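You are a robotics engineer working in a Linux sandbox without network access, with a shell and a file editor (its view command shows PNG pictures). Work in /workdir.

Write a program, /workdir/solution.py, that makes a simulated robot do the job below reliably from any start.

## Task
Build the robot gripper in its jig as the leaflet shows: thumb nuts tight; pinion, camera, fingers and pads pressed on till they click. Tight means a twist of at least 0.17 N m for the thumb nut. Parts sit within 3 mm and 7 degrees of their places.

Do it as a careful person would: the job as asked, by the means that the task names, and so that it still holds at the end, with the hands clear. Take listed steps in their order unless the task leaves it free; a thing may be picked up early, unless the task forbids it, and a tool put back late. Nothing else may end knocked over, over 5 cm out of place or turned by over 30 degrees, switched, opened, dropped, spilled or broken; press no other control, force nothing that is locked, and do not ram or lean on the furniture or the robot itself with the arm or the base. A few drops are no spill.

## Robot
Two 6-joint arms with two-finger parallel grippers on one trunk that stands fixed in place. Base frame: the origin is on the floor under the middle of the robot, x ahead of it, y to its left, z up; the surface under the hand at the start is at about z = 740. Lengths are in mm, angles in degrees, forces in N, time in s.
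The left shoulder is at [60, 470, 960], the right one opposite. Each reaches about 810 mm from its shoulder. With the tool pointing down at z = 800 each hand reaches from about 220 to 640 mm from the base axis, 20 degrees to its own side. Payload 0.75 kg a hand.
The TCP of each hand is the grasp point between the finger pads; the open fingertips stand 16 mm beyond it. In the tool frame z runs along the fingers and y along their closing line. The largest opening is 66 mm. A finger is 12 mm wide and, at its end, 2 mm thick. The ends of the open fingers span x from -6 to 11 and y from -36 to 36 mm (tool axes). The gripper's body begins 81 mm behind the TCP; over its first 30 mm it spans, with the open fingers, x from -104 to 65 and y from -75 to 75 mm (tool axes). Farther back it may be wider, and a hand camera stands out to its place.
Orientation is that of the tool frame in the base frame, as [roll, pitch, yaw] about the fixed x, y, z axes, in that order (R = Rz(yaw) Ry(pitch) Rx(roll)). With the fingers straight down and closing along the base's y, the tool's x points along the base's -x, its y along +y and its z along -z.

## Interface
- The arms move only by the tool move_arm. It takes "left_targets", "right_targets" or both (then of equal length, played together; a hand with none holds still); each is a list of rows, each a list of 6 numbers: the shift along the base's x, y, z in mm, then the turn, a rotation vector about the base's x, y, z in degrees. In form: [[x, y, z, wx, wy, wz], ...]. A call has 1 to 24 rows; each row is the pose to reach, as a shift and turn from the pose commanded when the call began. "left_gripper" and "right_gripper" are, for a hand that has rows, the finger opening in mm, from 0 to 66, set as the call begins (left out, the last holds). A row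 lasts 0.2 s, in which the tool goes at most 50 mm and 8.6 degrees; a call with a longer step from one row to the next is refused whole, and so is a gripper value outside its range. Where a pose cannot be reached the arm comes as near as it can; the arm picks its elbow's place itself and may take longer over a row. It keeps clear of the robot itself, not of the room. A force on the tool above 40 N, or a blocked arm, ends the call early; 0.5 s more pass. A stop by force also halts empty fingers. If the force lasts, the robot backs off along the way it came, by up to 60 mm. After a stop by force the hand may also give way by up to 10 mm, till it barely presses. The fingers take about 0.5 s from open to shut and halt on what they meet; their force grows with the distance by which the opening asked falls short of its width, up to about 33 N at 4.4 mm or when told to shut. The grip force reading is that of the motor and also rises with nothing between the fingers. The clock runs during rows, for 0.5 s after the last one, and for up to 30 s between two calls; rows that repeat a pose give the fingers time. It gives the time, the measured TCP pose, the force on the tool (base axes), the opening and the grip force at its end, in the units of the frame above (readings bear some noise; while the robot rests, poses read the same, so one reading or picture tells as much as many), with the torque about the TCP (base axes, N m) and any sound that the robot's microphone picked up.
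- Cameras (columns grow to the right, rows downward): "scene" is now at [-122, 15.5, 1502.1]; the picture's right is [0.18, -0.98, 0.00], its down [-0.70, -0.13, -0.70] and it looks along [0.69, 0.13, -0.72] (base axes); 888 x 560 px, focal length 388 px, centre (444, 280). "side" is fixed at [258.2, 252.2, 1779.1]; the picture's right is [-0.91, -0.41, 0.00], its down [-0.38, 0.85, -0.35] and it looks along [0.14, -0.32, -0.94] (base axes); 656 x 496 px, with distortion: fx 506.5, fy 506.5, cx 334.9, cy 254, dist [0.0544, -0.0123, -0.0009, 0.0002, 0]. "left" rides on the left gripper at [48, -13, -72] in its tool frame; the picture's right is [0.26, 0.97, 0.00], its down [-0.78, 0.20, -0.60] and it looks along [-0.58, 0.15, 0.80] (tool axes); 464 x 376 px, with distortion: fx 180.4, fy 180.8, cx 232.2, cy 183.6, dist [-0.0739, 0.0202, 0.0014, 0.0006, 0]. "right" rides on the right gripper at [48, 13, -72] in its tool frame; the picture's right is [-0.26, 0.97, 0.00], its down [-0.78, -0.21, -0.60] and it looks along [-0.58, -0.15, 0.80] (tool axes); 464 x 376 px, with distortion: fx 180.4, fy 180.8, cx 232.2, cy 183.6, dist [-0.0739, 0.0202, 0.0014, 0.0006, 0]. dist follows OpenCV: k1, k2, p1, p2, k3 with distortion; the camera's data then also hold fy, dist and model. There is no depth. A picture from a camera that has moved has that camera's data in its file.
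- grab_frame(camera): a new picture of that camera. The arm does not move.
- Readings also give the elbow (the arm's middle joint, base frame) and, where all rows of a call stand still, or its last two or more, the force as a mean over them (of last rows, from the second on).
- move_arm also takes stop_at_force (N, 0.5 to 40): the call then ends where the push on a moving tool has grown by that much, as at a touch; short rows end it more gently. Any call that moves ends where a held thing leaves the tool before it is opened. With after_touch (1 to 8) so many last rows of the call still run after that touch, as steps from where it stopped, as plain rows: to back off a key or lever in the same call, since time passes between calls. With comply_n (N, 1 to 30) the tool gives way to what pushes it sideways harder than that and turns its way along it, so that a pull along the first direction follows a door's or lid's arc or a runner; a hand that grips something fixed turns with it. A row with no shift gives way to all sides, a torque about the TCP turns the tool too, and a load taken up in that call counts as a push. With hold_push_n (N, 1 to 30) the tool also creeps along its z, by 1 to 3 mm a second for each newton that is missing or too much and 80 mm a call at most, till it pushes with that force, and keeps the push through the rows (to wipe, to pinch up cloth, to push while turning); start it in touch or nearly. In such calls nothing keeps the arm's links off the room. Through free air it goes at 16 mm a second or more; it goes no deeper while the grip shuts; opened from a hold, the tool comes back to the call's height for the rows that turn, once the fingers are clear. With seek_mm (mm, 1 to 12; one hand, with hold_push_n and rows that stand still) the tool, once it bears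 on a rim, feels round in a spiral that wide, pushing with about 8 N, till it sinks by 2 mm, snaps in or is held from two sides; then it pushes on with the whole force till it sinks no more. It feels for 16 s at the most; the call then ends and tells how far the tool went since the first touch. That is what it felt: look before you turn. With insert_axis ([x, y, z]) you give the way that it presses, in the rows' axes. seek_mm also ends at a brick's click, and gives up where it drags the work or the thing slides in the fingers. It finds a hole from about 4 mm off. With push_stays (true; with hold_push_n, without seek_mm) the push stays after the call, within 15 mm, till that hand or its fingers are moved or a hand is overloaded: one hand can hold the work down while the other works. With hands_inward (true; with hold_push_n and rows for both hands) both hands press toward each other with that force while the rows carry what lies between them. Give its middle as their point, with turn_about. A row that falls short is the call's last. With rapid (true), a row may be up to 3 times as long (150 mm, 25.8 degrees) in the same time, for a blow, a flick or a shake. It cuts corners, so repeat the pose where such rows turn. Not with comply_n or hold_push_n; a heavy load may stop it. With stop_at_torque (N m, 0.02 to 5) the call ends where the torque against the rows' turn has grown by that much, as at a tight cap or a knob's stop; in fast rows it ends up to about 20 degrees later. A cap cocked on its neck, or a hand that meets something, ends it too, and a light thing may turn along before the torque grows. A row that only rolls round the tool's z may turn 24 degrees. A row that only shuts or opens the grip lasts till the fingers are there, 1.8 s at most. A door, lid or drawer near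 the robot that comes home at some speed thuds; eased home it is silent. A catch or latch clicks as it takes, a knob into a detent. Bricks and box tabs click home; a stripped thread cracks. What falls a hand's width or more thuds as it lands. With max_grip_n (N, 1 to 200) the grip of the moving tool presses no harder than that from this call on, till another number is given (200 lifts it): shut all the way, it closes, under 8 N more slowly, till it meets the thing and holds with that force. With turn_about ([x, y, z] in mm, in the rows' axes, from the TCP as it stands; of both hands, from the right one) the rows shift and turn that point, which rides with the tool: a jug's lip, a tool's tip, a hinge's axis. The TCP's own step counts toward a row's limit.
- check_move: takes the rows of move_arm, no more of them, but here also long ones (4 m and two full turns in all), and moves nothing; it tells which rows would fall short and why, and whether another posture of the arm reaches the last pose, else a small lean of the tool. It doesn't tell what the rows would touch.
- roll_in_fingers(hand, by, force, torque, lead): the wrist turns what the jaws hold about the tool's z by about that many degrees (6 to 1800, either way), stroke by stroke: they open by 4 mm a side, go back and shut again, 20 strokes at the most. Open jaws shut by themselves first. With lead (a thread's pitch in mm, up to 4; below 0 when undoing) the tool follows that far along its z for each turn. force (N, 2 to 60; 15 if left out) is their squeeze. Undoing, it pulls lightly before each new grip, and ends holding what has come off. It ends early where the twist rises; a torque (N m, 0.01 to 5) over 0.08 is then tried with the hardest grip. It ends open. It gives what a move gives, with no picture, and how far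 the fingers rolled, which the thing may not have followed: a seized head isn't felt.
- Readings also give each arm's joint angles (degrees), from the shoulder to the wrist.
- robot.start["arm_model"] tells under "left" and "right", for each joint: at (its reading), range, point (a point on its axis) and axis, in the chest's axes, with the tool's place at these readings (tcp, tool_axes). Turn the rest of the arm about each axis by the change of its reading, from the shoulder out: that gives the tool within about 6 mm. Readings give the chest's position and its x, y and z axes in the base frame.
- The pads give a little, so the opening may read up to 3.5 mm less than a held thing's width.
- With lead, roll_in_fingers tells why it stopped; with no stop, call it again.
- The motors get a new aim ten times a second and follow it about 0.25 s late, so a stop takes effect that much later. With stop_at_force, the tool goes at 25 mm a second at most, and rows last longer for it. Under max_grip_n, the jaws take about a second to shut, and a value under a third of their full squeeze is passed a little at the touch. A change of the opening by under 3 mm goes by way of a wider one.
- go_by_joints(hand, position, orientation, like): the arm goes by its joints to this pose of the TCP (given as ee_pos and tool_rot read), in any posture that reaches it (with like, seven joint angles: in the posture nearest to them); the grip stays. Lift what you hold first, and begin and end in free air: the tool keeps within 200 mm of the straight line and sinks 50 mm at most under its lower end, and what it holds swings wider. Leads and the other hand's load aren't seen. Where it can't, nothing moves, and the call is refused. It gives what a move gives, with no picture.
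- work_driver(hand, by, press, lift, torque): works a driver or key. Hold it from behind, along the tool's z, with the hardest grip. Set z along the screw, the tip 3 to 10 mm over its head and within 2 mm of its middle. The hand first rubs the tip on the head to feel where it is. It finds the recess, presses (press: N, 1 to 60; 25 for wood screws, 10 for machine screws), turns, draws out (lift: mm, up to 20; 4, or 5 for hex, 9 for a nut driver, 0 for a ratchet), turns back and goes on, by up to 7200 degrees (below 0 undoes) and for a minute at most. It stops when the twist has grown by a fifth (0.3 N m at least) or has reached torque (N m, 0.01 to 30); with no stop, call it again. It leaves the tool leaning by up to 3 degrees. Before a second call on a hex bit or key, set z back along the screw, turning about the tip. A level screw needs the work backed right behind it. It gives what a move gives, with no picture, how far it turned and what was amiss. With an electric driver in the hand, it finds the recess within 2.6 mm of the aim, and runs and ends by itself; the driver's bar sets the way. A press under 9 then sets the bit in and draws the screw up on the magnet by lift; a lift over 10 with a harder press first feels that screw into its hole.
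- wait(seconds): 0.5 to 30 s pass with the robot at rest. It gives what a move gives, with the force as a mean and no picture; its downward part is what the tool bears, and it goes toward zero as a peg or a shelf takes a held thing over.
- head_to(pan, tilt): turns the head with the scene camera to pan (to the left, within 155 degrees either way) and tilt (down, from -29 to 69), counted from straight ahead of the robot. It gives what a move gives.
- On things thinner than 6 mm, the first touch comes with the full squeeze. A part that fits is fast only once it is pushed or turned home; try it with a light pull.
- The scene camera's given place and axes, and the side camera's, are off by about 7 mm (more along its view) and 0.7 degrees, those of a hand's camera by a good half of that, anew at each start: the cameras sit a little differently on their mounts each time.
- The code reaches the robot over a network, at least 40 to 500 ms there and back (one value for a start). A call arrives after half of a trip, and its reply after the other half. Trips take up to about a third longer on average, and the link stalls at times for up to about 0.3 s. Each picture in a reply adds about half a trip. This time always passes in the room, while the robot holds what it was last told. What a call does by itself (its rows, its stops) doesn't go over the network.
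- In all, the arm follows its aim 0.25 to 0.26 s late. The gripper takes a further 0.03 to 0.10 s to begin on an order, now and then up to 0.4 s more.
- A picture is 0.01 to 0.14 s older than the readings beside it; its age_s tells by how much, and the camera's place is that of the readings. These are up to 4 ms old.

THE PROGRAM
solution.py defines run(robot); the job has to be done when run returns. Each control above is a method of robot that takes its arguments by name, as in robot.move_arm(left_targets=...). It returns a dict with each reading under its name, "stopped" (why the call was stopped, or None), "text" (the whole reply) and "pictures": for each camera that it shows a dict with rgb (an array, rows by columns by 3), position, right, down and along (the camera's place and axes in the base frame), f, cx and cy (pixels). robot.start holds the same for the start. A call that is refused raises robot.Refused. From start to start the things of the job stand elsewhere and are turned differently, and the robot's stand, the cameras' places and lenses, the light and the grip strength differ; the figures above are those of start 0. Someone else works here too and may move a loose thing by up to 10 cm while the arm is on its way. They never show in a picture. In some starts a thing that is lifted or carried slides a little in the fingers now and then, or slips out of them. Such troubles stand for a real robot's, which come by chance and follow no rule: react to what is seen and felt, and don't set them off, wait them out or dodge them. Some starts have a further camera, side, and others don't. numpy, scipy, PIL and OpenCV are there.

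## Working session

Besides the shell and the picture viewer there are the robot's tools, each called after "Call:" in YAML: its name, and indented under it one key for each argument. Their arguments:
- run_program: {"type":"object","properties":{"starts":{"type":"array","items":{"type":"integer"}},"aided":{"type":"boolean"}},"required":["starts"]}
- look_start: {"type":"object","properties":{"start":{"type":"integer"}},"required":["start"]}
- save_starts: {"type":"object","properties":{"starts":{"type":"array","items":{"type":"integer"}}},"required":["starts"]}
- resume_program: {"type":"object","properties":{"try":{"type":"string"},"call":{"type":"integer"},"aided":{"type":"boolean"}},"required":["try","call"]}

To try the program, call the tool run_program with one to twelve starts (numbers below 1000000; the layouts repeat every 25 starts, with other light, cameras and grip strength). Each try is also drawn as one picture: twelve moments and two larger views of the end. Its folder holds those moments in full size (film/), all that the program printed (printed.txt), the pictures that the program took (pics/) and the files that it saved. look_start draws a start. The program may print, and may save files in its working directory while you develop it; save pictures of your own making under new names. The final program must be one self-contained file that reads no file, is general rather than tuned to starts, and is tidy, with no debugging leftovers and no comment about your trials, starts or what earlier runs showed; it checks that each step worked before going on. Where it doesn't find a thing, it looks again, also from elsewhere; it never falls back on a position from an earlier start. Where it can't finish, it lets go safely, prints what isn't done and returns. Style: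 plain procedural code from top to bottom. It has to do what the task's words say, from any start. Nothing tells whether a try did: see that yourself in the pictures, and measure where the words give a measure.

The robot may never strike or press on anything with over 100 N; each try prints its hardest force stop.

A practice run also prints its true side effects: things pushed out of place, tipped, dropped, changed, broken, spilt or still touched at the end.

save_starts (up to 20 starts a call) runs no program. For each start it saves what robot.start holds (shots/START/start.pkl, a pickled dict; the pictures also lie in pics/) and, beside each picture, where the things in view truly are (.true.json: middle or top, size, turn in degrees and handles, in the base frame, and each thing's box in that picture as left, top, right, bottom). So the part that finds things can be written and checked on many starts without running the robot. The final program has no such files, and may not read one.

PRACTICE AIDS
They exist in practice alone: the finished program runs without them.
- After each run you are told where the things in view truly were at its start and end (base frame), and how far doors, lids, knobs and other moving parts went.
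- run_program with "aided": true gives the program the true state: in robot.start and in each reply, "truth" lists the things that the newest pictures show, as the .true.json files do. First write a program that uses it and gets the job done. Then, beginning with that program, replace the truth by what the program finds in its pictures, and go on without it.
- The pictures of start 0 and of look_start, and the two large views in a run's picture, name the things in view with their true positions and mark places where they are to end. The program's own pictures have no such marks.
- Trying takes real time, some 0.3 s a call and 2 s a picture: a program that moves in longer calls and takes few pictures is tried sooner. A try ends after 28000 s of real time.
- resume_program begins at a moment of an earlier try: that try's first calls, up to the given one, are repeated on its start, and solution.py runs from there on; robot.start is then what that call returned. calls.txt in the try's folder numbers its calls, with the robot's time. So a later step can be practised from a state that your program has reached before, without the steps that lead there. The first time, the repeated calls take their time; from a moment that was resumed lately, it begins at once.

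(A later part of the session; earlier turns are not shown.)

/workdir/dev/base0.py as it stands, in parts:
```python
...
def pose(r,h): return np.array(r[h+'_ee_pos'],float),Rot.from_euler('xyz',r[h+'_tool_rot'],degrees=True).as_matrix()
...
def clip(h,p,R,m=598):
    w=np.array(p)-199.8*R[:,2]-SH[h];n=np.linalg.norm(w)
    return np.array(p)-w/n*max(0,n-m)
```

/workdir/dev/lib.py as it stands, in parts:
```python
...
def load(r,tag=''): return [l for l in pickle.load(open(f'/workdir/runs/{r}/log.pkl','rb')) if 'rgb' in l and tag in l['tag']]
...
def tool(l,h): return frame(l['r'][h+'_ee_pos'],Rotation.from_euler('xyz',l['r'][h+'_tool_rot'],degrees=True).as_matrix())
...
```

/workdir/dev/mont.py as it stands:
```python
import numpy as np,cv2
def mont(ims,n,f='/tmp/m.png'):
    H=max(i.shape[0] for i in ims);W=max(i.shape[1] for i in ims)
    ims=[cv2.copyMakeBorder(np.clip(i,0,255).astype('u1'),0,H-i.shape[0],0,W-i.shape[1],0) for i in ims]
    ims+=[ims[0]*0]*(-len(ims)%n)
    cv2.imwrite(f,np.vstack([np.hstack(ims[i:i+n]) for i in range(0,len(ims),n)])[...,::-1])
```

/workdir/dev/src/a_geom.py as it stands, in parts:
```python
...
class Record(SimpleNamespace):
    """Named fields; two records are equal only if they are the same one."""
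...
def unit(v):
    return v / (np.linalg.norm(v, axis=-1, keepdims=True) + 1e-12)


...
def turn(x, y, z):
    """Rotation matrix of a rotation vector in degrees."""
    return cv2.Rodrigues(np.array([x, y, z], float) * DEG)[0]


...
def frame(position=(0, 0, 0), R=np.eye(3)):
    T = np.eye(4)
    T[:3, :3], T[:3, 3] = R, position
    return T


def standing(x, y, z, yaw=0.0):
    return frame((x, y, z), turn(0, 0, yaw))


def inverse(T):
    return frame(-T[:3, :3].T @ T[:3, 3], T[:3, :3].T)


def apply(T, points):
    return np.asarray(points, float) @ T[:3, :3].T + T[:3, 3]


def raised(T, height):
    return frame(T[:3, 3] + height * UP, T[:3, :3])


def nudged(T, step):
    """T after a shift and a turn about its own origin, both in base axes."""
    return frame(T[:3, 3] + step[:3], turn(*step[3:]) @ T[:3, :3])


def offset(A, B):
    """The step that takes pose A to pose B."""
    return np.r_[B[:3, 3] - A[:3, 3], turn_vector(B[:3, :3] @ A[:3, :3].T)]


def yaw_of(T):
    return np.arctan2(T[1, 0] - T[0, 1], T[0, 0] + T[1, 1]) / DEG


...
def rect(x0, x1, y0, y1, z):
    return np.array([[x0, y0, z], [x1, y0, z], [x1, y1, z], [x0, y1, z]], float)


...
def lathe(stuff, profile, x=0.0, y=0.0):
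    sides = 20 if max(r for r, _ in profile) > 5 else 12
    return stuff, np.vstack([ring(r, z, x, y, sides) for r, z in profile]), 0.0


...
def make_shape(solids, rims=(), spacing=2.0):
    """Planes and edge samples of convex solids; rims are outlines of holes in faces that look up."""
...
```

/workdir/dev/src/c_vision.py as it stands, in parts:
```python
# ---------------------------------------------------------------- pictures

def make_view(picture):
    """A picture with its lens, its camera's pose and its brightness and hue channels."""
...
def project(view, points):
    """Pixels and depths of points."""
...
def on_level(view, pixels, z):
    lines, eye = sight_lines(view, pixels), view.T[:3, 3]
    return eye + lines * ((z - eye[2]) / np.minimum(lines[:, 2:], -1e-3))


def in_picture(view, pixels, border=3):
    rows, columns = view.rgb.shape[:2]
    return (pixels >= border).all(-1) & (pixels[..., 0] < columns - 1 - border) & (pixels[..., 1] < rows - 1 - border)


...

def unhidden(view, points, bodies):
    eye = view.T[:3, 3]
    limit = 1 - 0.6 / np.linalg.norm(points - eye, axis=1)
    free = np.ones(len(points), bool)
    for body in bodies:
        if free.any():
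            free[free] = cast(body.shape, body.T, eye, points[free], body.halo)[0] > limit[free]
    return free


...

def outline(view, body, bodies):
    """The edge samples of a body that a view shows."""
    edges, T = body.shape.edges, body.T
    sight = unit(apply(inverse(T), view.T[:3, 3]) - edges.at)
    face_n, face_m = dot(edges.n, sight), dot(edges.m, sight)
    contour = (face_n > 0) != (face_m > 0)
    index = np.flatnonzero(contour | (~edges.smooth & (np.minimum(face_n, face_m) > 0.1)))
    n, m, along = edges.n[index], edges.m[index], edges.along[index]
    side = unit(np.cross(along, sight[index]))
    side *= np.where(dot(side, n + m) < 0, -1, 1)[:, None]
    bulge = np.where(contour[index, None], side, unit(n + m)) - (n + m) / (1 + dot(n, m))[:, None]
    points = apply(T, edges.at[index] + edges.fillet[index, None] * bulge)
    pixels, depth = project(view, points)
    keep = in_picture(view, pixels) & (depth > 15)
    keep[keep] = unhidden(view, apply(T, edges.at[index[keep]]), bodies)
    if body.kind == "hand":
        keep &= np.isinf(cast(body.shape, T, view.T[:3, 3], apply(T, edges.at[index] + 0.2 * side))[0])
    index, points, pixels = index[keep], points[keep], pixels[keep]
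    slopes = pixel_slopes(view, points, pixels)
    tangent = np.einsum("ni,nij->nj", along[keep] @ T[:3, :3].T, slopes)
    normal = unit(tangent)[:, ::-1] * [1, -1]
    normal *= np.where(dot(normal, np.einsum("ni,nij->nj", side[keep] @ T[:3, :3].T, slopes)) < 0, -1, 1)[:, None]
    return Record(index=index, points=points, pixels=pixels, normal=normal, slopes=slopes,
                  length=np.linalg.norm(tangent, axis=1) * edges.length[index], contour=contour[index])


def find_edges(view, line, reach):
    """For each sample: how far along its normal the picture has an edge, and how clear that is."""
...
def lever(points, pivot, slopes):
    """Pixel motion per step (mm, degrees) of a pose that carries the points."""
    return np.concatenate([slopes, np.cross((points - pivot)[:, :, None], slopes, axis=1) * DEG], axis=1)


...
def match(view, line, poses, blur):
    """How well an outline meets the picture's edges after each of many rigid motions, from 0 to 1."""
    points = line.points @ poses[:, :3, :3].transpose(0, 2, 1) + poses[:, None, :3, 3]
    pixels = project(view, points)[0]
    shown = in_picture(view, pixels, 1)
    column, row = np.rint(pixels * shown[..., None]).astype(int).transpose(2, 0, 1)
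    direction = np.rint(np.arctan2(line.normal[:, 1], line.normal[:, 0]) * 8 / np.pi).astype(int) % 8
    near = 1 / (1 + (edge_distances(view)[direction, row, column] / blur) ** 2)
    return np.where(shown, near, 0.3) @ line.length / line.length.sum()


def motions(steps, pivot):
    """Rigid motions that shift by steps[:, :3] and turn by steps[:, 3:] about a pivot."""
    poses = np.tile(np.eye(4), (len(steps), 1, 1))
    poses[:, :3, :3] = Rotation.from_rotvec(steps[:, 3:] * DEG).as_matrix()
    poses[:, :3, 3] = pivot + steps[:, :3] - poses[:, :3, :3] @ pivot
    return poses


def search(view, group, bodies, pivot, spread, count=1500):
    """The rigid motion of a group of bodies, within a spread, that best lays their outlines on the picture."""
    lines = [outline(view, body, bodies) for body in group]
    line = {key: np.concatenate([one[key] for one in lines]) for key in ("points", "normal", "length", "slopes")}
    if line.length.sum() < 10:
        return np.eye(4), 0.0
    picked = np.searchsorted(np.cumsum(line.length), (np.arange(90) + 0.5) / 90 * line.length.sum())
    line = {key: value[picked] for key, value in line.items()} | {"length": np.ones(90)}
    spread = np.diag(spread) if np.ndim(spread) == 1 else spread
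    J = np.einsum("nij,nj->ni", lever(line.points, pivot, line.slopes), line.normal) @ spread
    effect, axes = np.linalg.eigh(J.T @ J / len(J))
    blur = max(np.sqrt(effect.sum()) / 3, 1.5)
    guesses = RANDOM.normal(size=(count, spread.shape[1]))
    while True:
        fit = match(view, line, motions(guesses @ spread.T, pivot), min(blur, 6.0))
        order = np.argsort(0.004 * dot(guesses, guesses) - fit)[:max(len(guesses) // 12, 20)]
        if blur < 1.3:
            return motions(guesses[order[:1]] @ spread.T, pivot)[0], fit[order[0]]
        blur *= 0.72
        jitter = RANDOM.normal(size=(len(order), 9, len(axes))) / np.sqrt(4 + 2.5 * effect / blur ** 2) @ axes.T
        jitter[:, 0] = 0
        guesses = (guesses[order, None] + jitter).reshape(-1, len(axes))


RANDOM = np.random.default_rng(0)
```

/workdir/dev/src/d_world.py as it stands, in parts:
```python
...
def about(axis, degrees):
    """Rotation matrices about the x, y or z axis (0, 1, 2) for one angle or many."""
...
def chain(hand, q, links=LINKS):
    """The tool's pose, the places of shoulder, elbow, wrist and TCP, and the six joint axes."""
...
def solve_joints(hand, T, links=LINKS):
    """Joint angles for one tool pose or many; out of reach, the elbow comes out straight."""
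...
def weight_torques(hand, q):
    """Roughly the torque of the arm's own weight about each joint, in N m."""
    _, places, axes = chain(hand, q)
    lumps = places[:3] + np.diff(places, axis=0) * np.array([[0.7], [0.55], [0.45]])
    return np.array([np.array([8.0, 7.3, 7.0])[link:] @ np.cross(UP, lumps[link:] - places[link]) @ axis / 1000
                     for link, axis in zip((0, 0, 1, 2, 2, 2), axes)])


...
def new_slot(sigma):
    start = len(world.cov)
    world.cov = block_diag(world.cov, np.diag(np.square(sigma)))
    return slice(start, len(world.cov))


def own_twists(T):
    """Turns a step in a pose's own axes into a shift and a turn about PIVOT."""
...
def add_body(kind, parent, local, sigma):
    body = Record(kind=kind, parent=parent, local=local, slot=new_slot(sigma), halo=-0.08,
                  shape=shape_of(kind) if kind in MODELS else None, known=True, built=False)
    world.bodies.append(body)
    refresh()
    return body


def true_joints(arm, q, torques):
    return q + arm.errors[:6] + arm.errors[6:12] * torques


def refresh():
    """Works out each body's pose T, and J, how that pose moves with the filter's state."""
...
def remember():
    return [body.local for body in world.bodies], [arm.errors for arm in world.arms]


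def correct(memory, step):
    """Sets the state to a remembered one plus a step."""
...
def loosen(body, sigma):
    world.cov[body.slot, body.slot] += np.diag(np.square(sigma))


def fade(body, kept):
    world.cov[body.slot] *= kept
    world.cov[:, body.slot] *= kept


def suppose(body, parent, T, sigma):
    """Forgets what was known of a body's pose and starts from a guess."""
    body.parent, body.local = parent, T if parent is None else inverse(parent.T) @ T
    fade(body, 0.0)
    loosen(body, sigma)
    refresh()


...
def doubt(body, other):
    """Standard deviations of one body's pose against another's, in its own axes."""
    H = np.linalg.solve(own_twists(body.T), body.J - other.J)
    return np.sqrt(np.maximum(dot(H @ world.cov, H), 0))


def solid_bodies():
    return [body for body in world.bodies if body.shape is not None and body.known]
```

View /tmp/m.png

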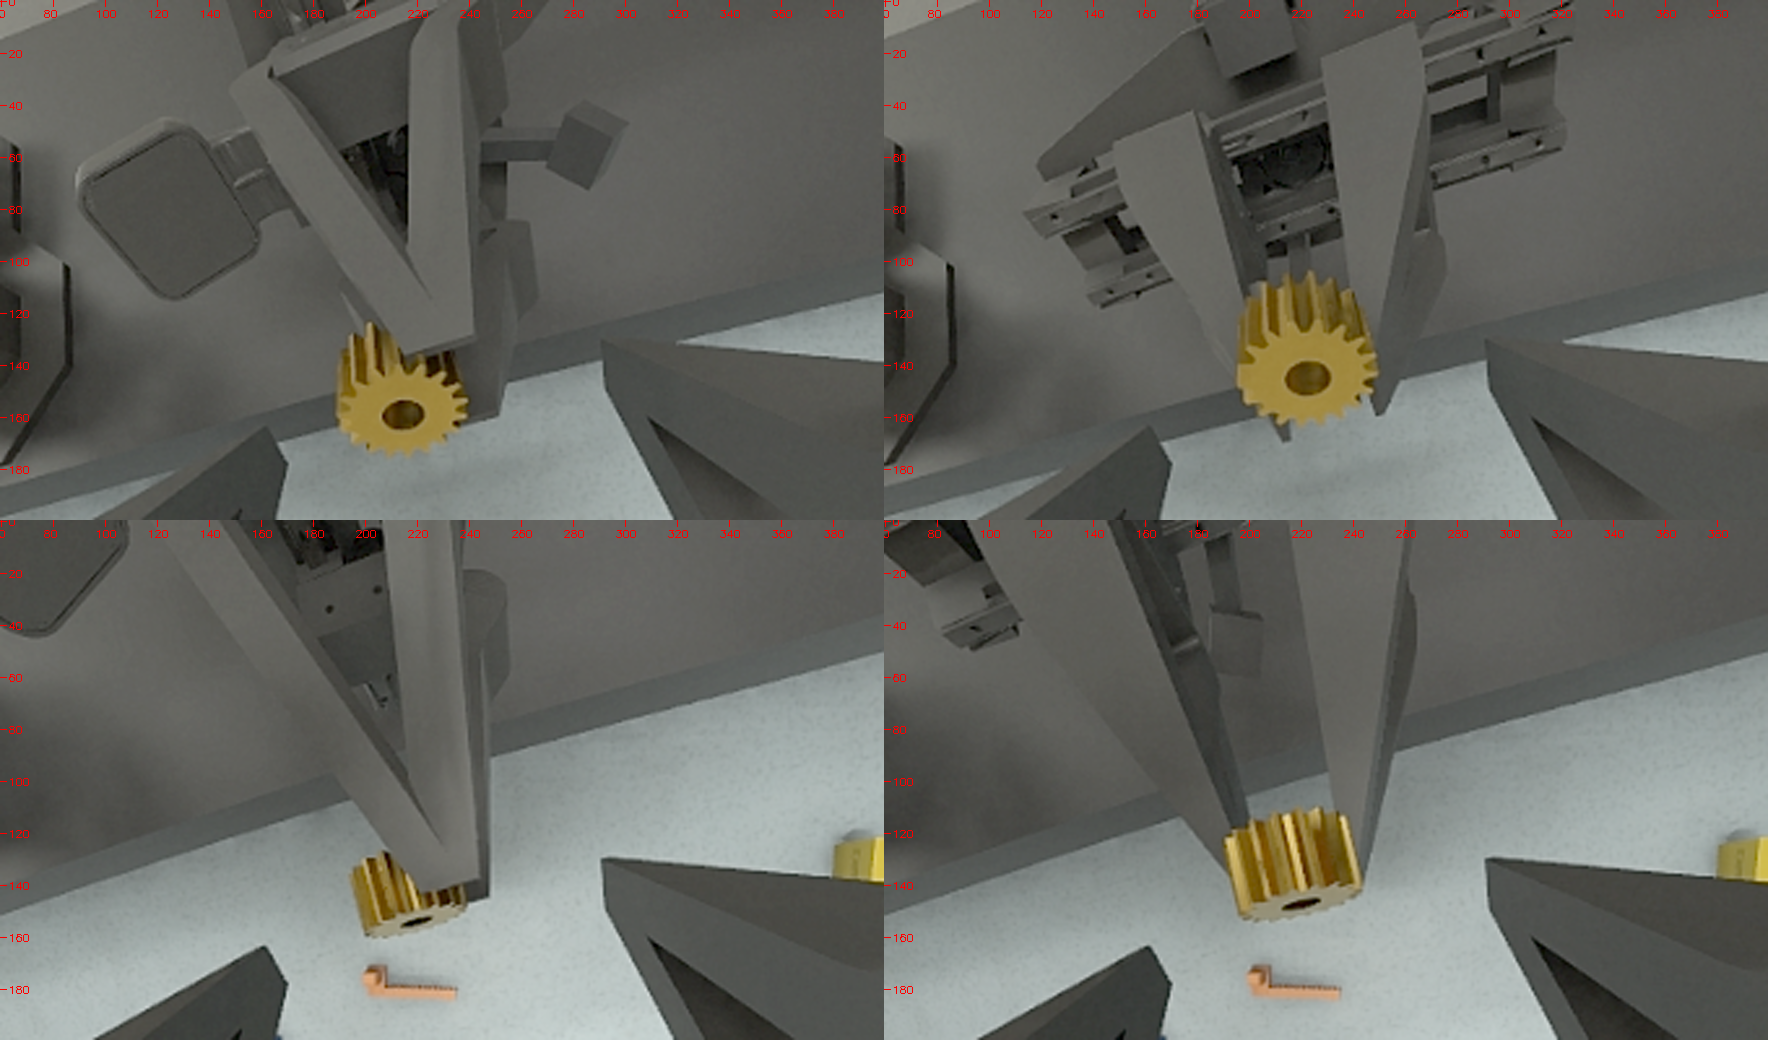

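```bash
cd /workdir/dev && cat > src/b_shapes.py <<'E'
# ---------------------------------------------------------------- the robot's hand, the jig and the parts

def finger_solids(opening):
    blade = [(x, y, 15.8) for x in (8.25, -1.6) for y in (0.1, 2.0)]
    blade += [(-27.5, 7.3, -57), (20.6, 6.1, -45), (-27.5, 28.5, -57), (20.6, 28.5, -45)]
    knuckle = [(17.5 + 9.9 * np.sin(a), y, -50 + 9.9 * np.cos(a)) for a in np.arange(-10, 170, 15) * DEG for y in (6.3, 26.6)]
    root = [(x, y, z) for x in (-18.7, 20.7) for y in (7.7, 24.5) for z in (-57, -85)]
    return [("robot", (np.array(points) + [0, opening / 2, 0]) * [1, side, 1], 0.0)
            for side in (-1, 1) for points in (blade, knuckle, root)]


def palm_solids(side):
    block = apply(frame((-81, 0, -104), turn(0, 25, 0)), box("", -21, 21, -22, 22, -24, 0)[1])
    camera = apply(frame((55, 15 * side, -82), turn(0, 0, 15 * side) @ turn(0, -37, 0)), box("", -9, 9, -9, 9, -9, 9)[1])
    return [box("robot", -23, 24, -70, 70, -100, -81), box("robot", -62, 45, -30, 30, -135, -100),
            box("robot", -26, 26, -32, 32, -225, -135), ("robot", block, 0.0), ("robot", camera, 0.0)]


def jig_model():
    solids = [box("wood", -115, 115, -55.2, 55.2, 0, 7)]
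    solids += [box("wood", 85.6 * s, 97.5 * s, -20, 20, 7, 22.8) for s in (-1, 1)]
    solids += [box("wood", 48.2 * s, 76 * s, 29.5 * t, 41.5 * t, 7, 22.8) for s in (-1, 1) for t in (-1, 1)]
    return solids, []


def housing_model():
    solids = [box("grey", -84.8, 84.8, -28.9, 28.9, 0, 36)]
    solids += [lathe("steel", [(2.9, 36), (2.9, 79), (2.3, 79.6)], x) for x in (-72, 72)]
    return solids, [rect(26.35, 41.65, -19.5, 19.5, 36), rect(-30.65, 10.65, -10.45, 10.45, 36),
                    rect(-59.55, -40.45, -16.5, 16.5, 36)]


MODELS = {"jig": jig_model, "housing": housing_model,
          "left palm": lambda: (palm_solids(-1), []), "right palm": lambda: (palm_solids(1), [])}


@functools.cache
def shape_of(kind):
    return make_shape(*MODELS[kind]())


@functools.cache
def fingers_shape(opening):
    return make_shape(finger_solids(opening))


E
cat > src/e_arms.py <<'E'
# ---------------------------------------------------------------- moving the arms
#
# A joint sags under the arm's weight and sticks within a band about its aim, so each aim is
# set off by that much from the angle that is wanted.

STIFFNESS = np.array([43, 105, 200, 78, 37, 10]) * DEG
BAND = np.array([0.2, 1.0, 0.5, 0, 0, 0])
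MOUNTS = {"left": frame((48.6, -12.8, -73.5), turn(-31.2, -24.0, 72.4)),
          "right": frame((48.6, 12.8, -73.5), turn(-25.7, -33.4, 100.8))}


def read_pose(hand):
    rotation = Rotation.from_euler("xyz", world.reply[hand + "_tool_rot"], degrees=True)
    return frame(world.reply[hand + "_ee_pos"], rotation.as_matrix())


def read_joints(hand):
    """The joint readings, sharpened by the finer reading of the tool's pose."""
    q = np.delete(world.reply[hand + "_joint angles"], 2) * JOINT_SIGNS[hand]
    T, places, axes = chain(hand, q)
    J = np.c_[np.cross(axes, places[3] - places[[0, 0, 1, 2, 2, 2]]) * DEG, axes].T
    return q + np.linalg.solve(J.T @ J + np.eye(6), J.T @ offset(T, read_pose(hand)))


def add_arm(hand):
    q = read_joints(hand)
    arm = Record(hand=hand, q=q, torques=weight_torques(hand, q), errors=np.zeros(15), slot=new_slot(ARM_ERRORS),
                 aim=q, bias=np.zeros((2, 6)), opening=66.0, held=None)
    world.arms.append(arm)
    arm.tool = add_body("hand", arm, np.eye(4), DRIFT)
    arm.palm = add_body(hand + " palm", arm.tool, np.eye(4), np.zeros(6))
    arm.camera = add_body("camera", arm.tool, MOUNTS[hand], [3.2, 3.2, 3.8, 0.4, 0.4, 0.4])
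    arm.tool.shape, arm.tool.halo, arm.palm.halo = fingers_shape(66), 0.6, 3.0
    return arm


def take_reply(reply):
    world.reply = reply
    for arm in world.arms:
        q = read_joints(arm.hand)
        moved = offset(chain(arm.hand, arm.q)[0], chain(arm.hand, q)[0])
        kept = 0.995 * np.exp(-np.linalg.norm(moved / [250, 250, 250, 50, 50, 50]))
        fade(arm.tool, kept)
        loosen(arm.tool, DRIFT * np.sqrt(1 - kept ** 2))
        arm.tool.local = nudged(np.eye(4), kept * offset(np.eye(4), arm.tool.local))
        arm.q, arm.torques, arm.opening = q, weight_torques(arm.hand, q), reply[arm.hand + "_opening"]
        arm.tool.shape = fingers_shape(max(round(arm.opening), 0))
    refresh()


def drive(arm, aims, opening=None, rest=0, pace=1.0, **options):
    """Takes the arm's aim through a list of joint angles; tells whether it went all the way."""
    path = [arm.aim]
    for aim in aims:
        start = path[-1]
        count = max(1, int(np.ceil(abs(aim - start) @ [1.7, 1.6, 1.2, 1, 1, 1] / (8.2 * pace))))
        path += [start + (aim - start) * (k + 1) / count for k in range(count)]
    path = path[1:] + path[-1:] * rest
    if opening is not None:
        options[arm.hand + "_gripper"] = float(np.clip(opening, 0, 66))
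    for first in range(0, len(path), 24):
        begin = chain(arm.hand, arm.aim)[0]
        options[arm.hand + "_targets"] = [offset(begin, chain(arm.hand, q)[0]).tolist() for q in path[first:first + 24]]
        take_reply(world.robot.move_arm(**options))
        if world.reply["stopped"] or "out of reach" in world.reply["text"]:
            arm.aim = arm.q
            return False
        arm.aim = path[first:first + 24][-1]
    return True


def joints_for(arm, T):
    """The joint readings at which the tool truly has a pose."""
    q = solve_joints(arm.hand, T @ inverse(arm.tool.local), LINKS + arm.errors[12:])
    return q - arm.errors[:6] - arm.errors[6:12] * (weight_torques(arm.hand, q) if q.ndim == 1 else arm.torques)


def pose_at(arm, q):
    return chain(arm.hand, true_joints(arm, q, arm.torques), LINKS + arm.errors[12:])[0] @ arm.tool.local


def aim_for(arm, q, way):
    """The aim that brings the joints to q when they arrive moving that way (-1 to 1)."""
    bias = (arm.bias[0] * (1 - way) + arm.bias[1] * (1 + way)) / 2
    return q - weight_torques(arm.hand, q) / STIFFNESS + BAND * way + bias


def go(arm, stations, opening=None, rest=0, pace=1.0, **options):
    """Takes the joints through a list of angles."""
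    ways = np.clip(np.diff([arm.q] + list(stations), axis=0) / 0.04, -1, 1)
    return drive(arm, [aim_for(arm, q, way) for q, way in zip(stations, ways)], opening, rest, pace, **options)


def leaning(heading, lean, roll=0.0):
    """The tool's axes when its fingers point down and by lean toward a heading."""
    return about(2, heading) @ about(1, -np.asarray(lean)) @ np.diag([-1.0, 1, -1]) @ about(2, roll)


def heading_to(arm, point):
    return np.arctan2(point[1] - SHOULDERS[arm.hand][1], point[0] - SHOULDERS[arm.hand][0]) / DEG


def within_limits(q):
    return ((q > JOINT_LOW) & (q < JOINT_HIGH)).all(-1)


E
cat > src/f_look.py <<'E'
# ---------------------------------------------------------------- looking

def snap(arm):
    view = make_view(world.robot.grab_frame(camera=arm.hand)["pictures"][arm.hand])
    view.camera, view.T = arm.camera, arm.camera.T
    return view


def in_the_way(view, body):
    """The bodies that may hide a part of this one."""
    bodies = [other for other in solid_bodies() if other is not body
              and not (other.kind.endswith("palm") and other.parent is view.camera.parent)] + [body]
    towards = np.array([apply(other.T, other.shape.middle) for other in bodies]) - view.T[:3, 3]
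    away, radius = np.linalg.norm(towards, axis=1), np.array([other.shape.radius + 3 for other in bodies])
    half = np.where(radius < away, np.arcsin(np.minimum(radius / away, 1)), np.pi)
    apart = np.arccos(np.clip(unit(towards) @ unit(towards[-1]), -1, 1))
    return list(itertools.compress(bodies, (apart < half + half[-1]) & (away - radius < away[-1] + radius[-1])))


def evidence(view, body, line, reach):
    """What the edges near an outline say of the body's pose: information, pull, and how well they fit."""
    found, clear = find_edges(view, line, reach)
    J = np.c_[np.einsum("nij,nj->ni", lever(line.points, PIVOT, line.slopes), line.normal), line.contour]
    near = 1 / (1 + (found / max(reach / 3.5, 0.5)) ** 2)
    weight = clear * near ** 1.5 * np.minimum(line.length, 6) / 3 / max(reach / 5, 0.4) ** 2
    A, g = J.T @ (J * weight[:, None]), J.T @ (weight * found)

    # Blur makes an outline look a little wider or narrower, and no model is exact.
    width = A[:6, 6] / (A[6, 6] + 1 / 0.25 ** 2)
    A, g = A[:6, :6] - np.outer(width, A[6, :6]), g[:6] - width * g[6]
    flaw = own_twists(body.T @ frame(body.shape.middle)) * np.repeat([0.08, 0.1 / body.shape.radius / DEG], 3)
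    soften = np.linalg.inv(np.eye(6) + A @ flaw @ flaw.T)
    share = line.length * np.where(line.contour, 1.0, 0.5)
    return soften @ A, soften @ g, np.sqrt(clear) * (abs(found) < 1.0) @ share / share.sum()


def observe(view, body, least=0.45, keep=True):
    """Finds a body near where it is expected and, if it fits well enough, takes that in. Returns the fit."""
    view.T = view.camera.T
    if not in_picture(view, project(view, apply(body.T, body.shape.corners))[0]).any():
        return None
    others = in_the_way(view, body)
    line = outline(view, body, others)
    if line.length.sum() < 25:
        return None
    memory, step = remember(), np.zeros(len(world.cov))
    H = body.J - view.camera.J
    S = H @ world.cov @ H.T + 1e-8 * np.eye(6)
    J = np.einsum("nij,nj->ni", lever(line.points, PIVOT, line.slopes), line.normal)
    if np.sqrt(np.mean(dot(J @ S, J))) > 1.2:
        wanted = inverse(view.T) @ search(view, body, line, np.linalg.cholesky(S) * 1.3) @ body.T
        for _ in range(3):
            motion = view.camera.T @ wanted @ inverse(body.T)
            step += world.cov @ H.T @ np.linalg.solve(S + 1e-3 * np.eye(6), offset(frame(PIVOT), motion @ frame(PIVOT)))
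            correct(memory, step)
    for reach in (4, 3, 2, 1.5):
        view.T, H = view.camera.T, body.J - view.camera.J
        line = outline(view, body, others, line.index if reach in (3, 1.5) else None)
        if line.length.sum() < 20:
            fit = 0.0
            break
        A, g, fit = evidence(view, body, line, reach)
        gain = world.cov @ H.T @ np.linalg.inv(np.eye(6) + A @ H @ world.cov @ H.T)
        step = gain @ (g + A @ H @ step)
        correct(memory, step)
    if keep and fit >= least:
        world.cov = world.cov - gain @ A @ (H @ world.cov)
        world.cov = (world.cov + world.cov.T) / 2
    else:
        correct(memory, 0 * step)
    view.T = view.camera.T
    return fit


def find_jig():
    """Finds the jig, the one large wooden thing on the table, with the head camera."""
    view = snap_scene()
    red, green, blue = view.soft.transpose(2, 0, 1) + 1
    rows, columns = np.nonzero((red > 1.45 * blue) & (green > 1.2 * blue) & (red < 1.5 * green) & (red > 70))
    spots = on_level(view, np.c_[columns, rows], TABLE + 7)[:, :2]
    counts, xs, ys = np.histogram2d(*spots.T, bins=[np.arange(300, 720, 10), np.arange(-400, 400, 10)])
    ix, iy = np.unravel_index(cv2.blur(np.minimum(counts, 4), (23, 11)).argmax(), counts.shape)
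    suppose(world.jig, None, standing(xs[ix] + 5, ys[iy] + 5, TABLE, -90), [15, 15, 0.3, 0.02, 0.02, 6])
    return observe(view, world.jig), observe(view, world.housing)


def snap_scene():
    view = make_view(world.robot.grab_frame(camera="scene")["pictures"]["scene"])
    view.camera = world.eye
    world.head.local = view.T
    refresh()
    view.T = world.eye.T
    return view


TABLE = 740.0


def wake_up(robot):
    world.robot, world.reply = robot, robot.start
    world.bodies, world.arms, world.cov = [], [], np.zeros((0, 0))
    for hand in SHOULDERS:
        add_arm(hand)
    world.head = add_body("head", None, np.eye(4), np.zeros(6))
    world.eye = add_body("camera", world.head, np.eye(4), [6, 6, 10, 0.6, 0.6, 0.6])
    world.jig = add_body("jig", None, frame(PIVOT), np.zeros(6))
    world.housing = add_body("housing", world.jig, frame((0, 0, 7)), [0.2, 0.2, 0.05, 0.02, 0.02, 0.1])


E
python3 - <<'E'
s=open('src/c_vision.py').read()
a=s.index('def search(');b=s.index('RANDOM = ')
s=s[:a]+'''def search(view, body, line, spread):
    """The rigid motion of a body, within a spread, that best lays its outline on the picture."""
    picked = np.searchsorted(np.cumsum(line.length), (np.arange(80) + 0.5) / 80 * line.length.sum())
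    line = Record(**{key: value[picked] for key, value in vars(line).items()})
    J = np.einsum("nij,nj->ni", lever(line.points, PIVOT, line.slopes), line.normal) @ spread
    effect, axes = np.linalg.eigh(J.T @ J / len(J))
    blur = max(np.sqrt(effect.sum()) / 3, 1.5)
    guesses = RANDOM.normal(size=(int(np.clip(400 * blur, 400, 2500)), 6))
    while True:
        fit = match(view, line, motions(guesses @ spread.T, PIVOT), min(blur, 6.0))
        order = np.argsort(0.004 * dot(guesses, guesses) - fit)[:max(len(guesses) // 12, 20)]
        if blur < 1.3:
            return motions(guesses[order[:1]] @ spread.T, PIVOT)[0]
        blur *= 0.72
        jitter = RANDOM.normal(size=(len(order), 9, 6)) / np.sqrt(4 + 2.5 * abs(effect) / blur ** 2) @ axes.T
        jitter[:, 0] = 0
        guesses = (guesses[order, None] + jitter).reshape(-1, 6)


'''+s[b:]
s=s.replace("return np.where(shown, near, 0.3) @ line.length / line.length.sum()","return np.where(shown, near, 0.3).mean(1)")
s=s.replace('''def outline(view, body, bodies):
    """The edge samples of a body that a view shows."""''','''def outline(view, body, bodies, shown=None):
    """The edge samples of a body that a view shows, or those that it is known to show."""''')
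s=s.replace("    n, m, along = edges.n[index]","    if shown is not None:\n        index, bodies = shown, []\n    n, m, along = edges.n[index]")
s=s.replace("unhidden(view, apply(T, edges.at[index[keep]]), bodies)","unhidden(view, apply(T, edges.at[index[keep]]), bodies, body)").replace("def unhidden(view, points, bodies):","def unhidden(view, points, bodies, own=None):").replace("body.halo)[0]","-0.08 if body is own else body.halo)[0]")
open('src/c_vision.py','w').write(s)
E
cat > harness.py <<'E'
"""development wrapper: logs calls, saves pictures with the state of the filter"""
import sys,time,traceback
sys.path.insert(0,'/workdir/dev')
import lib
from lib import *
LF=open('log.txt','w');PICS=[];MOVES=[]
def log(*a): print(f"[{world.reply['time_s']:.0f}]",*a,file=LF,flush=True)
_snap,_drive,_observe=lib.snap,lib.drive,lib.observe
TAG=['']
def snap(arm):
    v=_snap(arm);PICS.append(dict(rgb=v.rgb,f=v.f,c=v.c,dist=v.dist,T=v.T,tool=arm.tool.T,op=arm.opening,cam=arm.hand,tag=TAG[0]));return v
def drive(arm,aims,*a,**k):
    q0,a0=arm.q,arm.aim;r=_drive(arm,aims,*a,**k);MOVES.append(dict(h=arm.hand,q0=q0,a0=a0,aim=arm.aim,q=arm.q,tag=TAG[0],t=world.reply['time_s'],pose=read_pose(arm.hand),args=(a,k)))
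    if not r:log('SHORT',world.reply['text'])
    return r
def observe(view,body,*a,**k):
    T=inverse(view.camera.T)@body.T;f=_observe(view,body,*a,**k)
    if f is not None:log('obs',body.kind,round(f,2),offset(T,inverse(view.camera.T)@body.T))
    return f
lib.snap,lib.drive,lib.observe=snap,drive,observe
def guarded(f):
    def run(robot):
        try:f(robot)
        except Exception:print(traceback.format_exc()[-600:])
        finally:pickle.dump(PICS,open('pics.pkl','wb'));pickle.dump(MOVES,open('moves.pkl','wb'))
    return run
E
cat > ../solution.py <<'E'
import sys
sys.path.insert(0,'/workdir/dev')
from harness import *
def park(arm):
    s=1 if arm.hand=='left' else -1
    go(arm,[joints_for(arm,frame((330,s*400,1000),leaning(-15*s,10)))])
@guarded
def run(robot):
    wake_up(robot)
    for arm in world.arms:
        observe(snap(arm),arm.tool);park(arm);drive(arm,[],30,3);observe(snap(arm),arm.tool);log(arm.camera.local[:3,3],doubt(arm.camera,arm.tool))
    log(find_jig(),world.jig.T[:3,3],yaw_of(world.jig.T))
    for arm in world.arms:
        s=1 if arm.hand=='left' else -1;c=world.jig.T[:3,3]
        for dh,le,ro,back,z in((0,25,0,70,150),(-45,45,0,50,140),(45,45,0,50,140),(0,40,90,20,150),(30,45,170,10,150),(0,40,-90,20,150),(0,15,0,130,130)):
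            h=heading_to(arm,c);q=joints_for(arm,frame(c+about(2,h+dh/2)@[-back,0,z],leaning(h+dh,le,ro)))
            if not within_limits(q):log('skip',q);continue
            go(arm,[q],66,rest=3);v=snap(arm);observe(v,world.housing);observe(v,world.jig)
            log(q,arm.q-q,arm.errors,world.jig.T[:3,3])
        if s==1:park(arm)
    T=frame(c+[-20,-20,125],leaning(20,40));q=joints_for(arm,T);log(q)
    go(arm,[joints_for(arm,raised(T,30))]);go(arm,[q]);TAG[0]='creep'
    for i in range(6):drive(arm,[],rest=1)
    for j,st in((1,.3),(2,.2),(0,.1),(4,.1),(3,.2)):
        TAG[0]=f'j{j}'
        for d in [1]*3+[-1]*9+[1]*6:drive(arm,[arm.aim+np.eye(6)[j]*st*d],rest=1)
    TAG[0]='servo'
    for i in range(20):
        q1=joints_for(arm,nudged(T,np.r_[RANDOM.normal(size=3)*3,0,0,0]));go(arm,[q1],rest=2);log(arm.q-q1,offset(pose_at(arm,q1),arm.tool.T))
E
```

```text
(no output)
```

Call:
run_program:
  starts: [3]
  aided: true

```text
start 3: the program ran to its end; ended at 289 s after 167 calls; force stops 0; side effects: none; picture: runs/011_start3/film.png
truly, at the start (base frame, mm): servo motor middle [456.0, 165.0, 767.0], turned -108.0 degrees; motor controller middle [414.0, 297.0, 760.0], turned -72.0 degrees; battery pack middle [364.0, 380.0, 760.0], turned -89.0 degrees; guide deck middle [529.0, 329.0, 751.0], turned -79.0 degrees; slotted cover middle [637.0, 340.0, 748.0], turned -101.0 degrees; orange rack bar middle [393.0, -81.0, 757.0], turned -79.0 degrees; steel roller middle [466.0, -57.0, 745.0], turned -83.0 degrees; cover spacer middle [403.0, -252.0, 746.0], turned -50.0 degrees; blue rack bar middle [464.0, -223.0, 757.0], turned -86.0 degrees; steel roller middle [504.0, -155.0, 745.0], turned -77.0 degrees; cover spacer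 middle [516.0, -344.0, 746.0], turned -58.0 degrees; brass pinion middle [541.0, 471.0, 745.0], turned -97.0 degrees; thumb nut middle [604.0, -151.0, 751.0], turned -69.0 degrees; thumb nut middle [556.0, -211.0, 751.0], turned -91.0 degrees; palm camera middle [668.0, -85.0, 749.0], turned -94.0 degrees; orange finger middle [608.0, -279.0, 770.0], turned -87.0 degrees
truly, at the end (base frame, mm): servo motor middle [456.0, 165.0, 767.0], turned -108.0 degrees; motor controller middle [414.0, 297.0, 760.0], turned -72.0 degrees; battery pack middle [364.0, 380.0, 760.0], turned -89.0 degrees; guide deck middle [529.0, 329.0, 751.0], turned -79.0 degrees; slotted cover middle [637.0, 340.0, 748.0], turned -101.0 degrees; orange rack bar middle [393.0, -81.0, 757.0], turned -79.0 degrees; steel roller middle [466.0, -57.0, 745.0], turned -83.0 degrees; cover spacer middle [403.0, -252.0, 746.0], turned -50.0 degrees; blue rack bar middle [464.0, -223.0, 757.0], turned -86.0 degrees; steel roller middle [504.0, -155.0, 745.0], turned -77.0 degrees; cover spacer middle [516.0, -344.0, 746.0], turned -58.0 degrees; brass pinion middle [541.0, 471.0, 745.0], turned -97.0 degrees; thumb nut middle [604.0, -151.0, 751.0], turned -69.0 degrees; thumb nut middle [556.0, -211.0, 751.0], turned -91.0 degrees; palm camera middle [668.0, -85.0, 749.0], turned -94.0 degrees; orange finger middle [608.0, -279.0, 770.0], turned -87.0 degrees
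```

```bash
cd /workdir/runs/011_start3 && cut -c1-260 log.txt | sed 's/  */ /g' && python3 -c "
import pickle,numpy as np
np.set_printoptions(precision=2,suppress=True,linewidth=200)
for m in pickle.load(open('moves.pkl','rb')):
    if m['tag'] and m['tag']!='servo':print(m['tag'],round((m['aim']-m['a0']).sum(),1),*np.rint((m['q']-m['aim'])*100).astype(int))
" | paste - - -
```

```text
[0] obs hand 0.88 [ 0.23 4.03 1.89 -0.43 -0.09 -0.34]
[10] obs hand 0.9 [-0.02 -0.01 0.13 -0.01 0.06 -0.02]
[10] [ 52.26 -14.04 -73.14] [0.11 0.09 0.07 0.06 0.07 0.06]
[10] obs hand 0.86 [ 4.44 4.32 3.6 0.17 -0.16 0.02]
[19] obs hand 0.95 [ 0.02 -0.01 0.12 -0.06 -0. 0.01]
[19] [ 55.44 9.72 -73.79] [0.12 0.1 0.07 0.06 0.07 0.06]
[19] obs jig 0.91 [ 0.78 -9.4 -2.67 0.15 0.37 0.02]
[19] obs housing 0.96 [ 0. -0.01 0.11 0.04 -0.02 -0.05]
[19] (np.float64(0.9125149529219722), np.float64(0.9573975064868141)) [538.87 26.9 740.01] -90.31143249788548
[28] obs housing 0.92 [12.13 8.01 6.59 -0.36 0.45 -1.27]
[28] obs jig 0.91 [-0.2 -0.19 0.53 -0.11 -0.22 -0.12]
[28] [-42.78 33.93 76.49 0. 44.58 0. ] [ 0.2 -3.33 -1.08 -1.55 0.09 1.39] [-1.36 0.02 0.13 1.61 0.44 -1.07 0. 0. 0. 0. 0. 0. -0.04 -0.03 0.01] [545.54 29.53 740.01]
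[35] obs housing 0.92 [-2.21 -0.23 -0.68 0.36 -0.42 -0.47]
[35] obs jig 0.8 [ 0.05 -0.14 0.2 -0.05 0.02 0.02]
[35] [-28.19 42.21 71.37 -51.99 50.88 86.94] [ 0.42 -2.78 -2.36 0.04 1.92 -0.88] [-1.04 -0.05 0.26 1.32 0.19 -0.36 0. 0.01 0. 0.02 0.04 0. -0.03 -0.13 0.07] [547.48 31.26 740.01]
[46] obs housing 0.88 [-1.14 -0.36 -0.39 0.01 -0.11 -0.16]
[46] obs jig 0.8 [ 0.1 -0.05 0.12 -0.06 0.04 0.08]
[46] [-54.96 42.1 71.43 49.1 50.95 -85.58] [-0.08 -2.61 0.31 0.7 -0.87 -0.13] [-0.99 -0.16 0.37 1.28 0.22 -0.28 0. 0.01 0. 0.04 -0.01 0. -0.13 -0.23 0.2 ] [547.3 31.72 740.01]
[56] obs housing 0.92 [ 0.66 0.21 -0.55 0.07 -0.01 0.09]
[56] obs jig 0.85 [-0.16 -0.07 0.3 -0.16 -0.05 -0.04]
[56] [-41.76 37.34 75.91 -1.39 26.25 90.4 ] [ 0.26 -3.07 -2.82 -1.73 3.03 1.8 ] [-0.95 -0.14 0.33 1.29 0.22 -0.29 0. 0.01 0.01 0.01 0.02 0. -0.18 -0.24 0.21] [547.73 32.01 740.01]
[61] obs housing 0.89 [ 0.18 -0.73 -0.47 0.13 0.01 0.04]
[61] obs jig 0.81 [-0.04 0.23 0.06 -0.1 -0.02 -0.13]
[61] [-49.85 42.56 68.47 42.3 38.9 104.93] [-0.22 -2.58 -3.95 -2.33 2.93 2.86] [-0.95 -0.15 0.29 1.28 0.2 -0.28 0. 0.02 0.01 -0. 0.01 0. -0.13 -0.31 0.12] [547.81 31.91 740.01]
[71] obs housing 0.92 [ 0.08 -0.53 -0.17 0.05 0.06 0. ]
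[71] obs jig 0.77 [ 0.17 -0.05 0.45 -0.05 -0.05 0.06]
[71] [-41.9 37.29 75.9 -1.11 26.25 -89.95] [-0.28 -3.72 -0.7 2.42 -0.43 -1.97] [-0.94 -0.17 0.32 1.27 0.18 -0.28 0. 0.02 0.01 -0. 0. 0. -0.11 -0.33 0.11] [547.86 31.88 740.01]
[76] obs housing 0.92 [-0.24 0.21 0.13 -0.07 -0.01 -0.02]
[76] obs jig 0.9 [-0.08 -0.05 0.29 -0.01 -0.1 -0.03]
[76] [-41.84 29.66 85.5 -1.24 49.36 0.29] [ 0.45 -3.56 -1.02 -1.46 0.21 1.3 ] [-0.92 -0.21 0.35 1.28 0.18 -0.28 0. 0.02 0.01 0. -0.01 0. 0.01 -0.35 0.09] [547.96 32.06 740. ]
[90] obs housing 0.91 [ 3.08 10.03 11.79 -2.21 -1.03 -0.22]
[90] obs jig 0.83 [ 0.13 -0.19 0.53 -0.15 0.16 0.05]
[90] [45.82 44.32 57.61 -0. 53.07 0. ] [-0.12 -4.07 0.01 1.08 -0.79 -0.68] [-0.86 -0.3 0.22 2.12 2.28 -2.44 0. -0. 0. -0. 0.01 0. -0.08 -0.1 -0.02] [548.22 33.07 740.01]
[98] obs housing 0.89 [ 0.07 -0.42 -0.54 0.09 -0.09 -0.09]
[98] obs jig 0.67 [ 0. -0.01 0.07 -0.01 0.04 -0.01]
[98] [ 58.8 53.43 50.41 -47.02 55.03 78.35] [ 0.13 -4.46 0.58 -0.87 -1.03 0.57] [-0.84 -0.28 0.15 2.07 2.32 -2.37 0. -0.01 0. -0.03 0. 0. -0.33 -0.28 0.11] [548.04 33.24 740.02]
[108] obs housing 0.93 [-0.1 1.86 -0.04 0.13 -0.04 0.04]
[108] obs jig 0.76 [ 0.03 -0.04 0.06 -0. 0.02 0.03]
[108] [ 34.56 53.33 50.62 42.78 54.83 -73.52] [-0.45 -3.11 -2.15 0.48 1.27 0.32] [-0.81 -0.17 -0.16 1.98 2.35 -2.37 0. 0.01 -0. -0.05 -0.01 0. -0.35 -0.48 0.12] [548.62 34.13 740.03]
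[117] obs housing 0.89 [ 0.06 -0.23 -0.14 0. 0.05 0.03]
[117] obs jig 0.71 [-0.15 -0.03 0.18 0. 0.01 -0.06]
[117] [46.49 47.59 57.18 -1.56 33.13 91.94] [ 0.34 -3.83 -0.56 -1.74 -0.32 1.69] [-0.82 -0.18 -0.14 1.98 2.35 -2.36 0. 0.01 -0. -0.04 -0.01 0. -0.33 -0.48 0.11] [548.58 34.1 740.03]
[122] obs housing 0.87 [-0.68 -1.08 -0.72 0.12 -0.1 0.03]
[122] obs jig 0.75 [ 0.06 -0.09 0.31 0.1 0.04 -0.05]
[122] [ 39.31 54.47 46.27 33.9 44.63 117.73] [ 0.26 -3.55 -2.23 -2.2 0.3 2.4 ] [-0.81 -0.26 -0.09 1.95 2.33 -2.33 0. 0.02 0. 0.02 -0.02 0. -0.23 -0.52 0.02] [548.48 34. 740.02]
[132] obs housing 0.85 [-0.29 -0.36 -1.27 0.35 0.11 0.09]
[132] obs jig 0.8 [ 0. -0.11 0.09 0.02 -0.04 -0.06]
[132] [ 46.63 47.81 56.75 -2.21 33.29 -87.44] [-0.34 -3.26 -2.23 2.54 1.84 -1.97] [-0.78 -0.25 -0.07 1.98 2.3 -2.3 0. 0.02 0. 0.01 -0.03 0. -0.4 -0.61 0.03] [548.1 34.15 740.03]
[137] obs housing 0.95 [-1.02 0.03 0.56 -0. -0.23 -0.1 ]
[137] obs jig 0.9 [ 0.12 -0.11 0.46 -0.03 0.15 0.01]
[137] [46.51 38.98 69.2 -1.81 54.94 2.11] [-0.06 -3.94 -0.17 0.88 -0.76 -1.08] [-0.79 -0.4 -0.03 2.01 2.29 -2.34 0. 0.03 0.01 0.03 -0.04 0. -0.12 -0.64 0.05] [548.3 34.19 740.03]
[137] [ 52.34 51.59 54.51 -31.92 40.29 50.49]
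[261] [-0.18 -3.83 0.13 -0.23 -1.5 0.25] [ 5.68 5.96 46.82 4.03 -3.09 0.4 ]
[262] [ 0.05 -4.45 0.51 -0.58 -1.57 0.65] [ 3.81 6.98 52.32 4.31 -3.46 0.44]
[264] [-0.01 -2.55 0.92 -0.48 -1.55 0.57] [ 1.94 4.12 26.28 2.52 -1.91 0.46]
[265] [ 0.01 -2.74 0.52 -0.28 -1.26 0.26] [ 2.43 4.98 30.67 2.69 -2.08 0.51]
[267] [-0.25 -2.5 0.28 -0.18 -1.38 0.09] [ 4.83 3.77 29.54 2.73 -2.1 0.4 ]
[268] [-0.06 -3.91 0.32 -0.36 -1.49 0.55] [ 4.55 6.39 46.57 4.04 -3.06 0.33]
[270] [-0.21 -3.4 0.61 -0.5 -1.63 0.32] [ 5.14 4.13 38.78 3.27 -2.81 0.46]
[271] [ 0.03 -4.33 0.48 -0.07 -1.41 -0.21] [ 3.34 7.49 49.87 3.91 -3.12 0.89]
[272] [-0.19 -3.2 0.56 -0.34 -1.44 0.34] [ 4.6 4.07 36.2 3.15 -2.46 0.34]
[274] [-0.01 -3.6 0.61 -0.37 -1.52 0.1 ] [ 3.33 6. 40.72 3.31 -2.8 0.75]
[276] [-0.24 -3.55 0.01 -0.12 -1.37 0.18] [ 6.2 5.65 43.91 3.8 -2.9 0.32]
[277] [ 0.07 -3.23 0.34 -0.34 -1.66 0.34] [ 2.97 7.38 38.56 3.51 -2.72 0.7 ]
[278] [-0.08 -3.5 0.07 -0.15 -1.31 -0.11] [ 4.52 6.5 42.87 3.52 -2.86 0.68]
[280] [-0.04 -3.74 0.33 -0.32 -1.55 0.29] [ 4.12 6.45 44.5 3.81 -3. 0.56]
[281] [-0.06 -4. 0.12 0.06 -1.12 -0.36] [ 4.16 6.73 47.94 3.72 -2.94 0.74]
[283] [-0.19 -2.75 0.14 -0.13 -1.21 -0.05] [ 4.75 4.57 33.19 2.86 -2.25 0.47]
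[284] [-0.05 -2.38 -0.07 -0.21 -0.79 0.09] [ 3.74 4.81 29.67 2.45 -2. 0.33]
[285] [-0.1 -2.93 -0.2 0.18 -1.04 -0.5 ] [ 4.29 6.25 37.11 3.04 -2.38 0.73]
[287] [-0.14 -4.05 0.47 -0.38 -1.76 0.18] [ 5.11 5.98 47.73 3.99 -3.3 0.65]
[288] [ 0.13 -3.46 0.57 -0.55 -1.19 0.46] [ 2.09 5.76 39.06 3.13 -2.62 0.49]
creep 0.0 -26 -55 103 -3 -86 14	creep 0.0 -25 -54 108 -4 -87 13	creep 0.0 -25 -52 112 -3 -87 14
creep 0.0 -24 -47 109 -5 -87 15	creep 0.0 -24 -46 113 -3 -87 12	creep 0.0 -23 -34 110 -5 -83 12
j1 0.3 -22 -50 111 -25 -98 20	j1 0.3 -21 -53 127 -52 -118 66	j1 0.3 -21 -38 131 28 -87 -38
j1 -0.3 -20 -6 131 -3 -91 -7	j1 -0.3 -20 27 125 -1 -91 7	j1 -0.3 -19 52 131 -24 -78 32
j1 -0.3 -20 83 127 -9 -96 6	j1 -0.3 -18 108 130 27 -79 -29	j1 -0.3 -16 138 124 -2 -99 6
j1 -0.3 -18 153 126 15 -87 -8	j1 -0.3 -17 168 127 16 -78 -7	j1 -0.3 -13 172 121 -12 -58 4
j1 0.3 -13 113 135 6 -127 2	j1 0.3 -14 83 133 6 -110 3	j1 0.3 -15 50 135 -22 -112 14
j1 0.3 -15 21 132 -15 -100 23	j1 0.3 -14 -12 133 -22 -75 23	j1 0.3 -14 -39 133 34 -116 -19
j2 0.2 -15 -34 120 -21 -110 4	j2 0.2 -14 -34 132 -32 -106 24	j2 0.2 -13 -22 108 -24 -77 13
j2 -0.2 -13 -22 129 -15 -65 4	j2 -0.2 -13 -18 135 -9 -72 25	j2 -0.2 -12 -14 147 -11 -70 28
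j2 -0.2 -12 -12 138 5 -49 12	j2 -0.2 -13 -13 159 -24 -118 22	j2 -0.2 -11 -12 177 -23 -107 14
j2 -0.2 -11 -15 157 16 -97 -8	j2 -0.2 -11 -14 140 38 -64 -34	j2 -0.2 -11 -14 157 -21 -104 26
j2 0.2 -11 -13 144 -42 -125 52	j2 0.2 -11 -13 126 -3 -54 2	j2 0.2 -12 -11 108 -15 -64 20
j2 0.2 -11 -5 120 -43 -99 64	j2 0.2 -12 -9 125 17 -85 -26	j2 0.2 -11 -7 105 18 -86 -25
j0 0.1 -21 -5 129 5 -96 -6	j0 0.1 -30 -3 130 -6 -96 13	j0 0.1 -25 -4 133 -12 -96 22
j0 -0.1 -15 -3 134 -14 -93 24	j0 -0.1 -6 -5 138 -13 -99 14	j0 -0.1 5 -3 136 -15 -97 15
j0 -0.1 -4 0 137 7 -102 -17	j0 -0.1 -3 3 126 9 -72 -18	j0 -0.1 6 1 125 6 -68 -18
j0 -0.1 9 0 125 5 -63 -17	j0 -0.1 18 2 119 5 -57 -14	j0 -0.1 5 0 122 7 -67 -28
j0 0.1 -6 1 121 7 -68 -28	j0 0.1 -16 2 121 7 -68 -28	j0 0.1 -25 5 114 7 -64 -28
j0 0.1 -16 5 113 -4 -54 -8	j0 0.1 -25 5 112 -1 -55 -5	j0 0.1 -33 10 104 0 -86 -6
j4 0.1 -32 10 112 -1 -117 -5	j4 0.1 -30 14 140 -22 -146 25	j4 0.1 -27 13 150 -22 -148 25
j4 -0.1 -27 11 156 -22 -141 25	j4 -0.1 -26 11 157 -25 -129 23	j4 -0.1 -18 9 159 -22 -114 26
j4 -0.1 -17 10 158 -22 -105 26	j4 -0.1 -17 11 153 -23 -67 23	j4 -0.1 -15 11 122 7 -67 -6
j4 -0.1 -16 11 124 16 -64 -6	j4 -0.1 -15 9 128 20 -57 -15	j4 -0.1 -15 11 122 24 -44 -14
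j4 0.1 -15 12 121 26 -58 -15	j4 0.1 -15 11 121 24 -67 -18	j4 0.1 -16 14 117 25 -82 -19
j4 0.1 -16 16 113 26 -89 -19	j4 0.1 -16 17 110 26 -89 -19	j4 0.1 -16 18 109 26 -97 -19
j3 0.2 -16 19 109 6 -98 -19	j3 0.2 -15 19 110 -33 -97 -7	j3 0.2 -14 15 117 15 -95 -6
j3 -0.2 -15 14 118 35 -94 -6	j3 -0.2 -15 19 120 -25 -99 42	j3 -0.2 -14 18 128 -5 -108 44
j3 -0.2 -14 18 129 15 -107 44	j3 -0.2 -14 18 130 6 -105 3	j3 -0.2 -14 18 130 26 -105 3
j3 -0.2 -14 17 131 -12 -106 33	j3 -0.2 -13 17 133 0 -105 33	j3 -0.2 -13 16 137 20 -109 34
j3 0.2 -13 16 137 0 -109 34	j3 0.2 -12 16 138 -20 -108 34	j3 0.2 -12 16 138 -40 -108 34
j3 0.2 -14 16 137 9 -97 16	j3 0.2 -14 15 135 -13 -88 16	j3 0.2 -13 17 131 -33 -84 16
```

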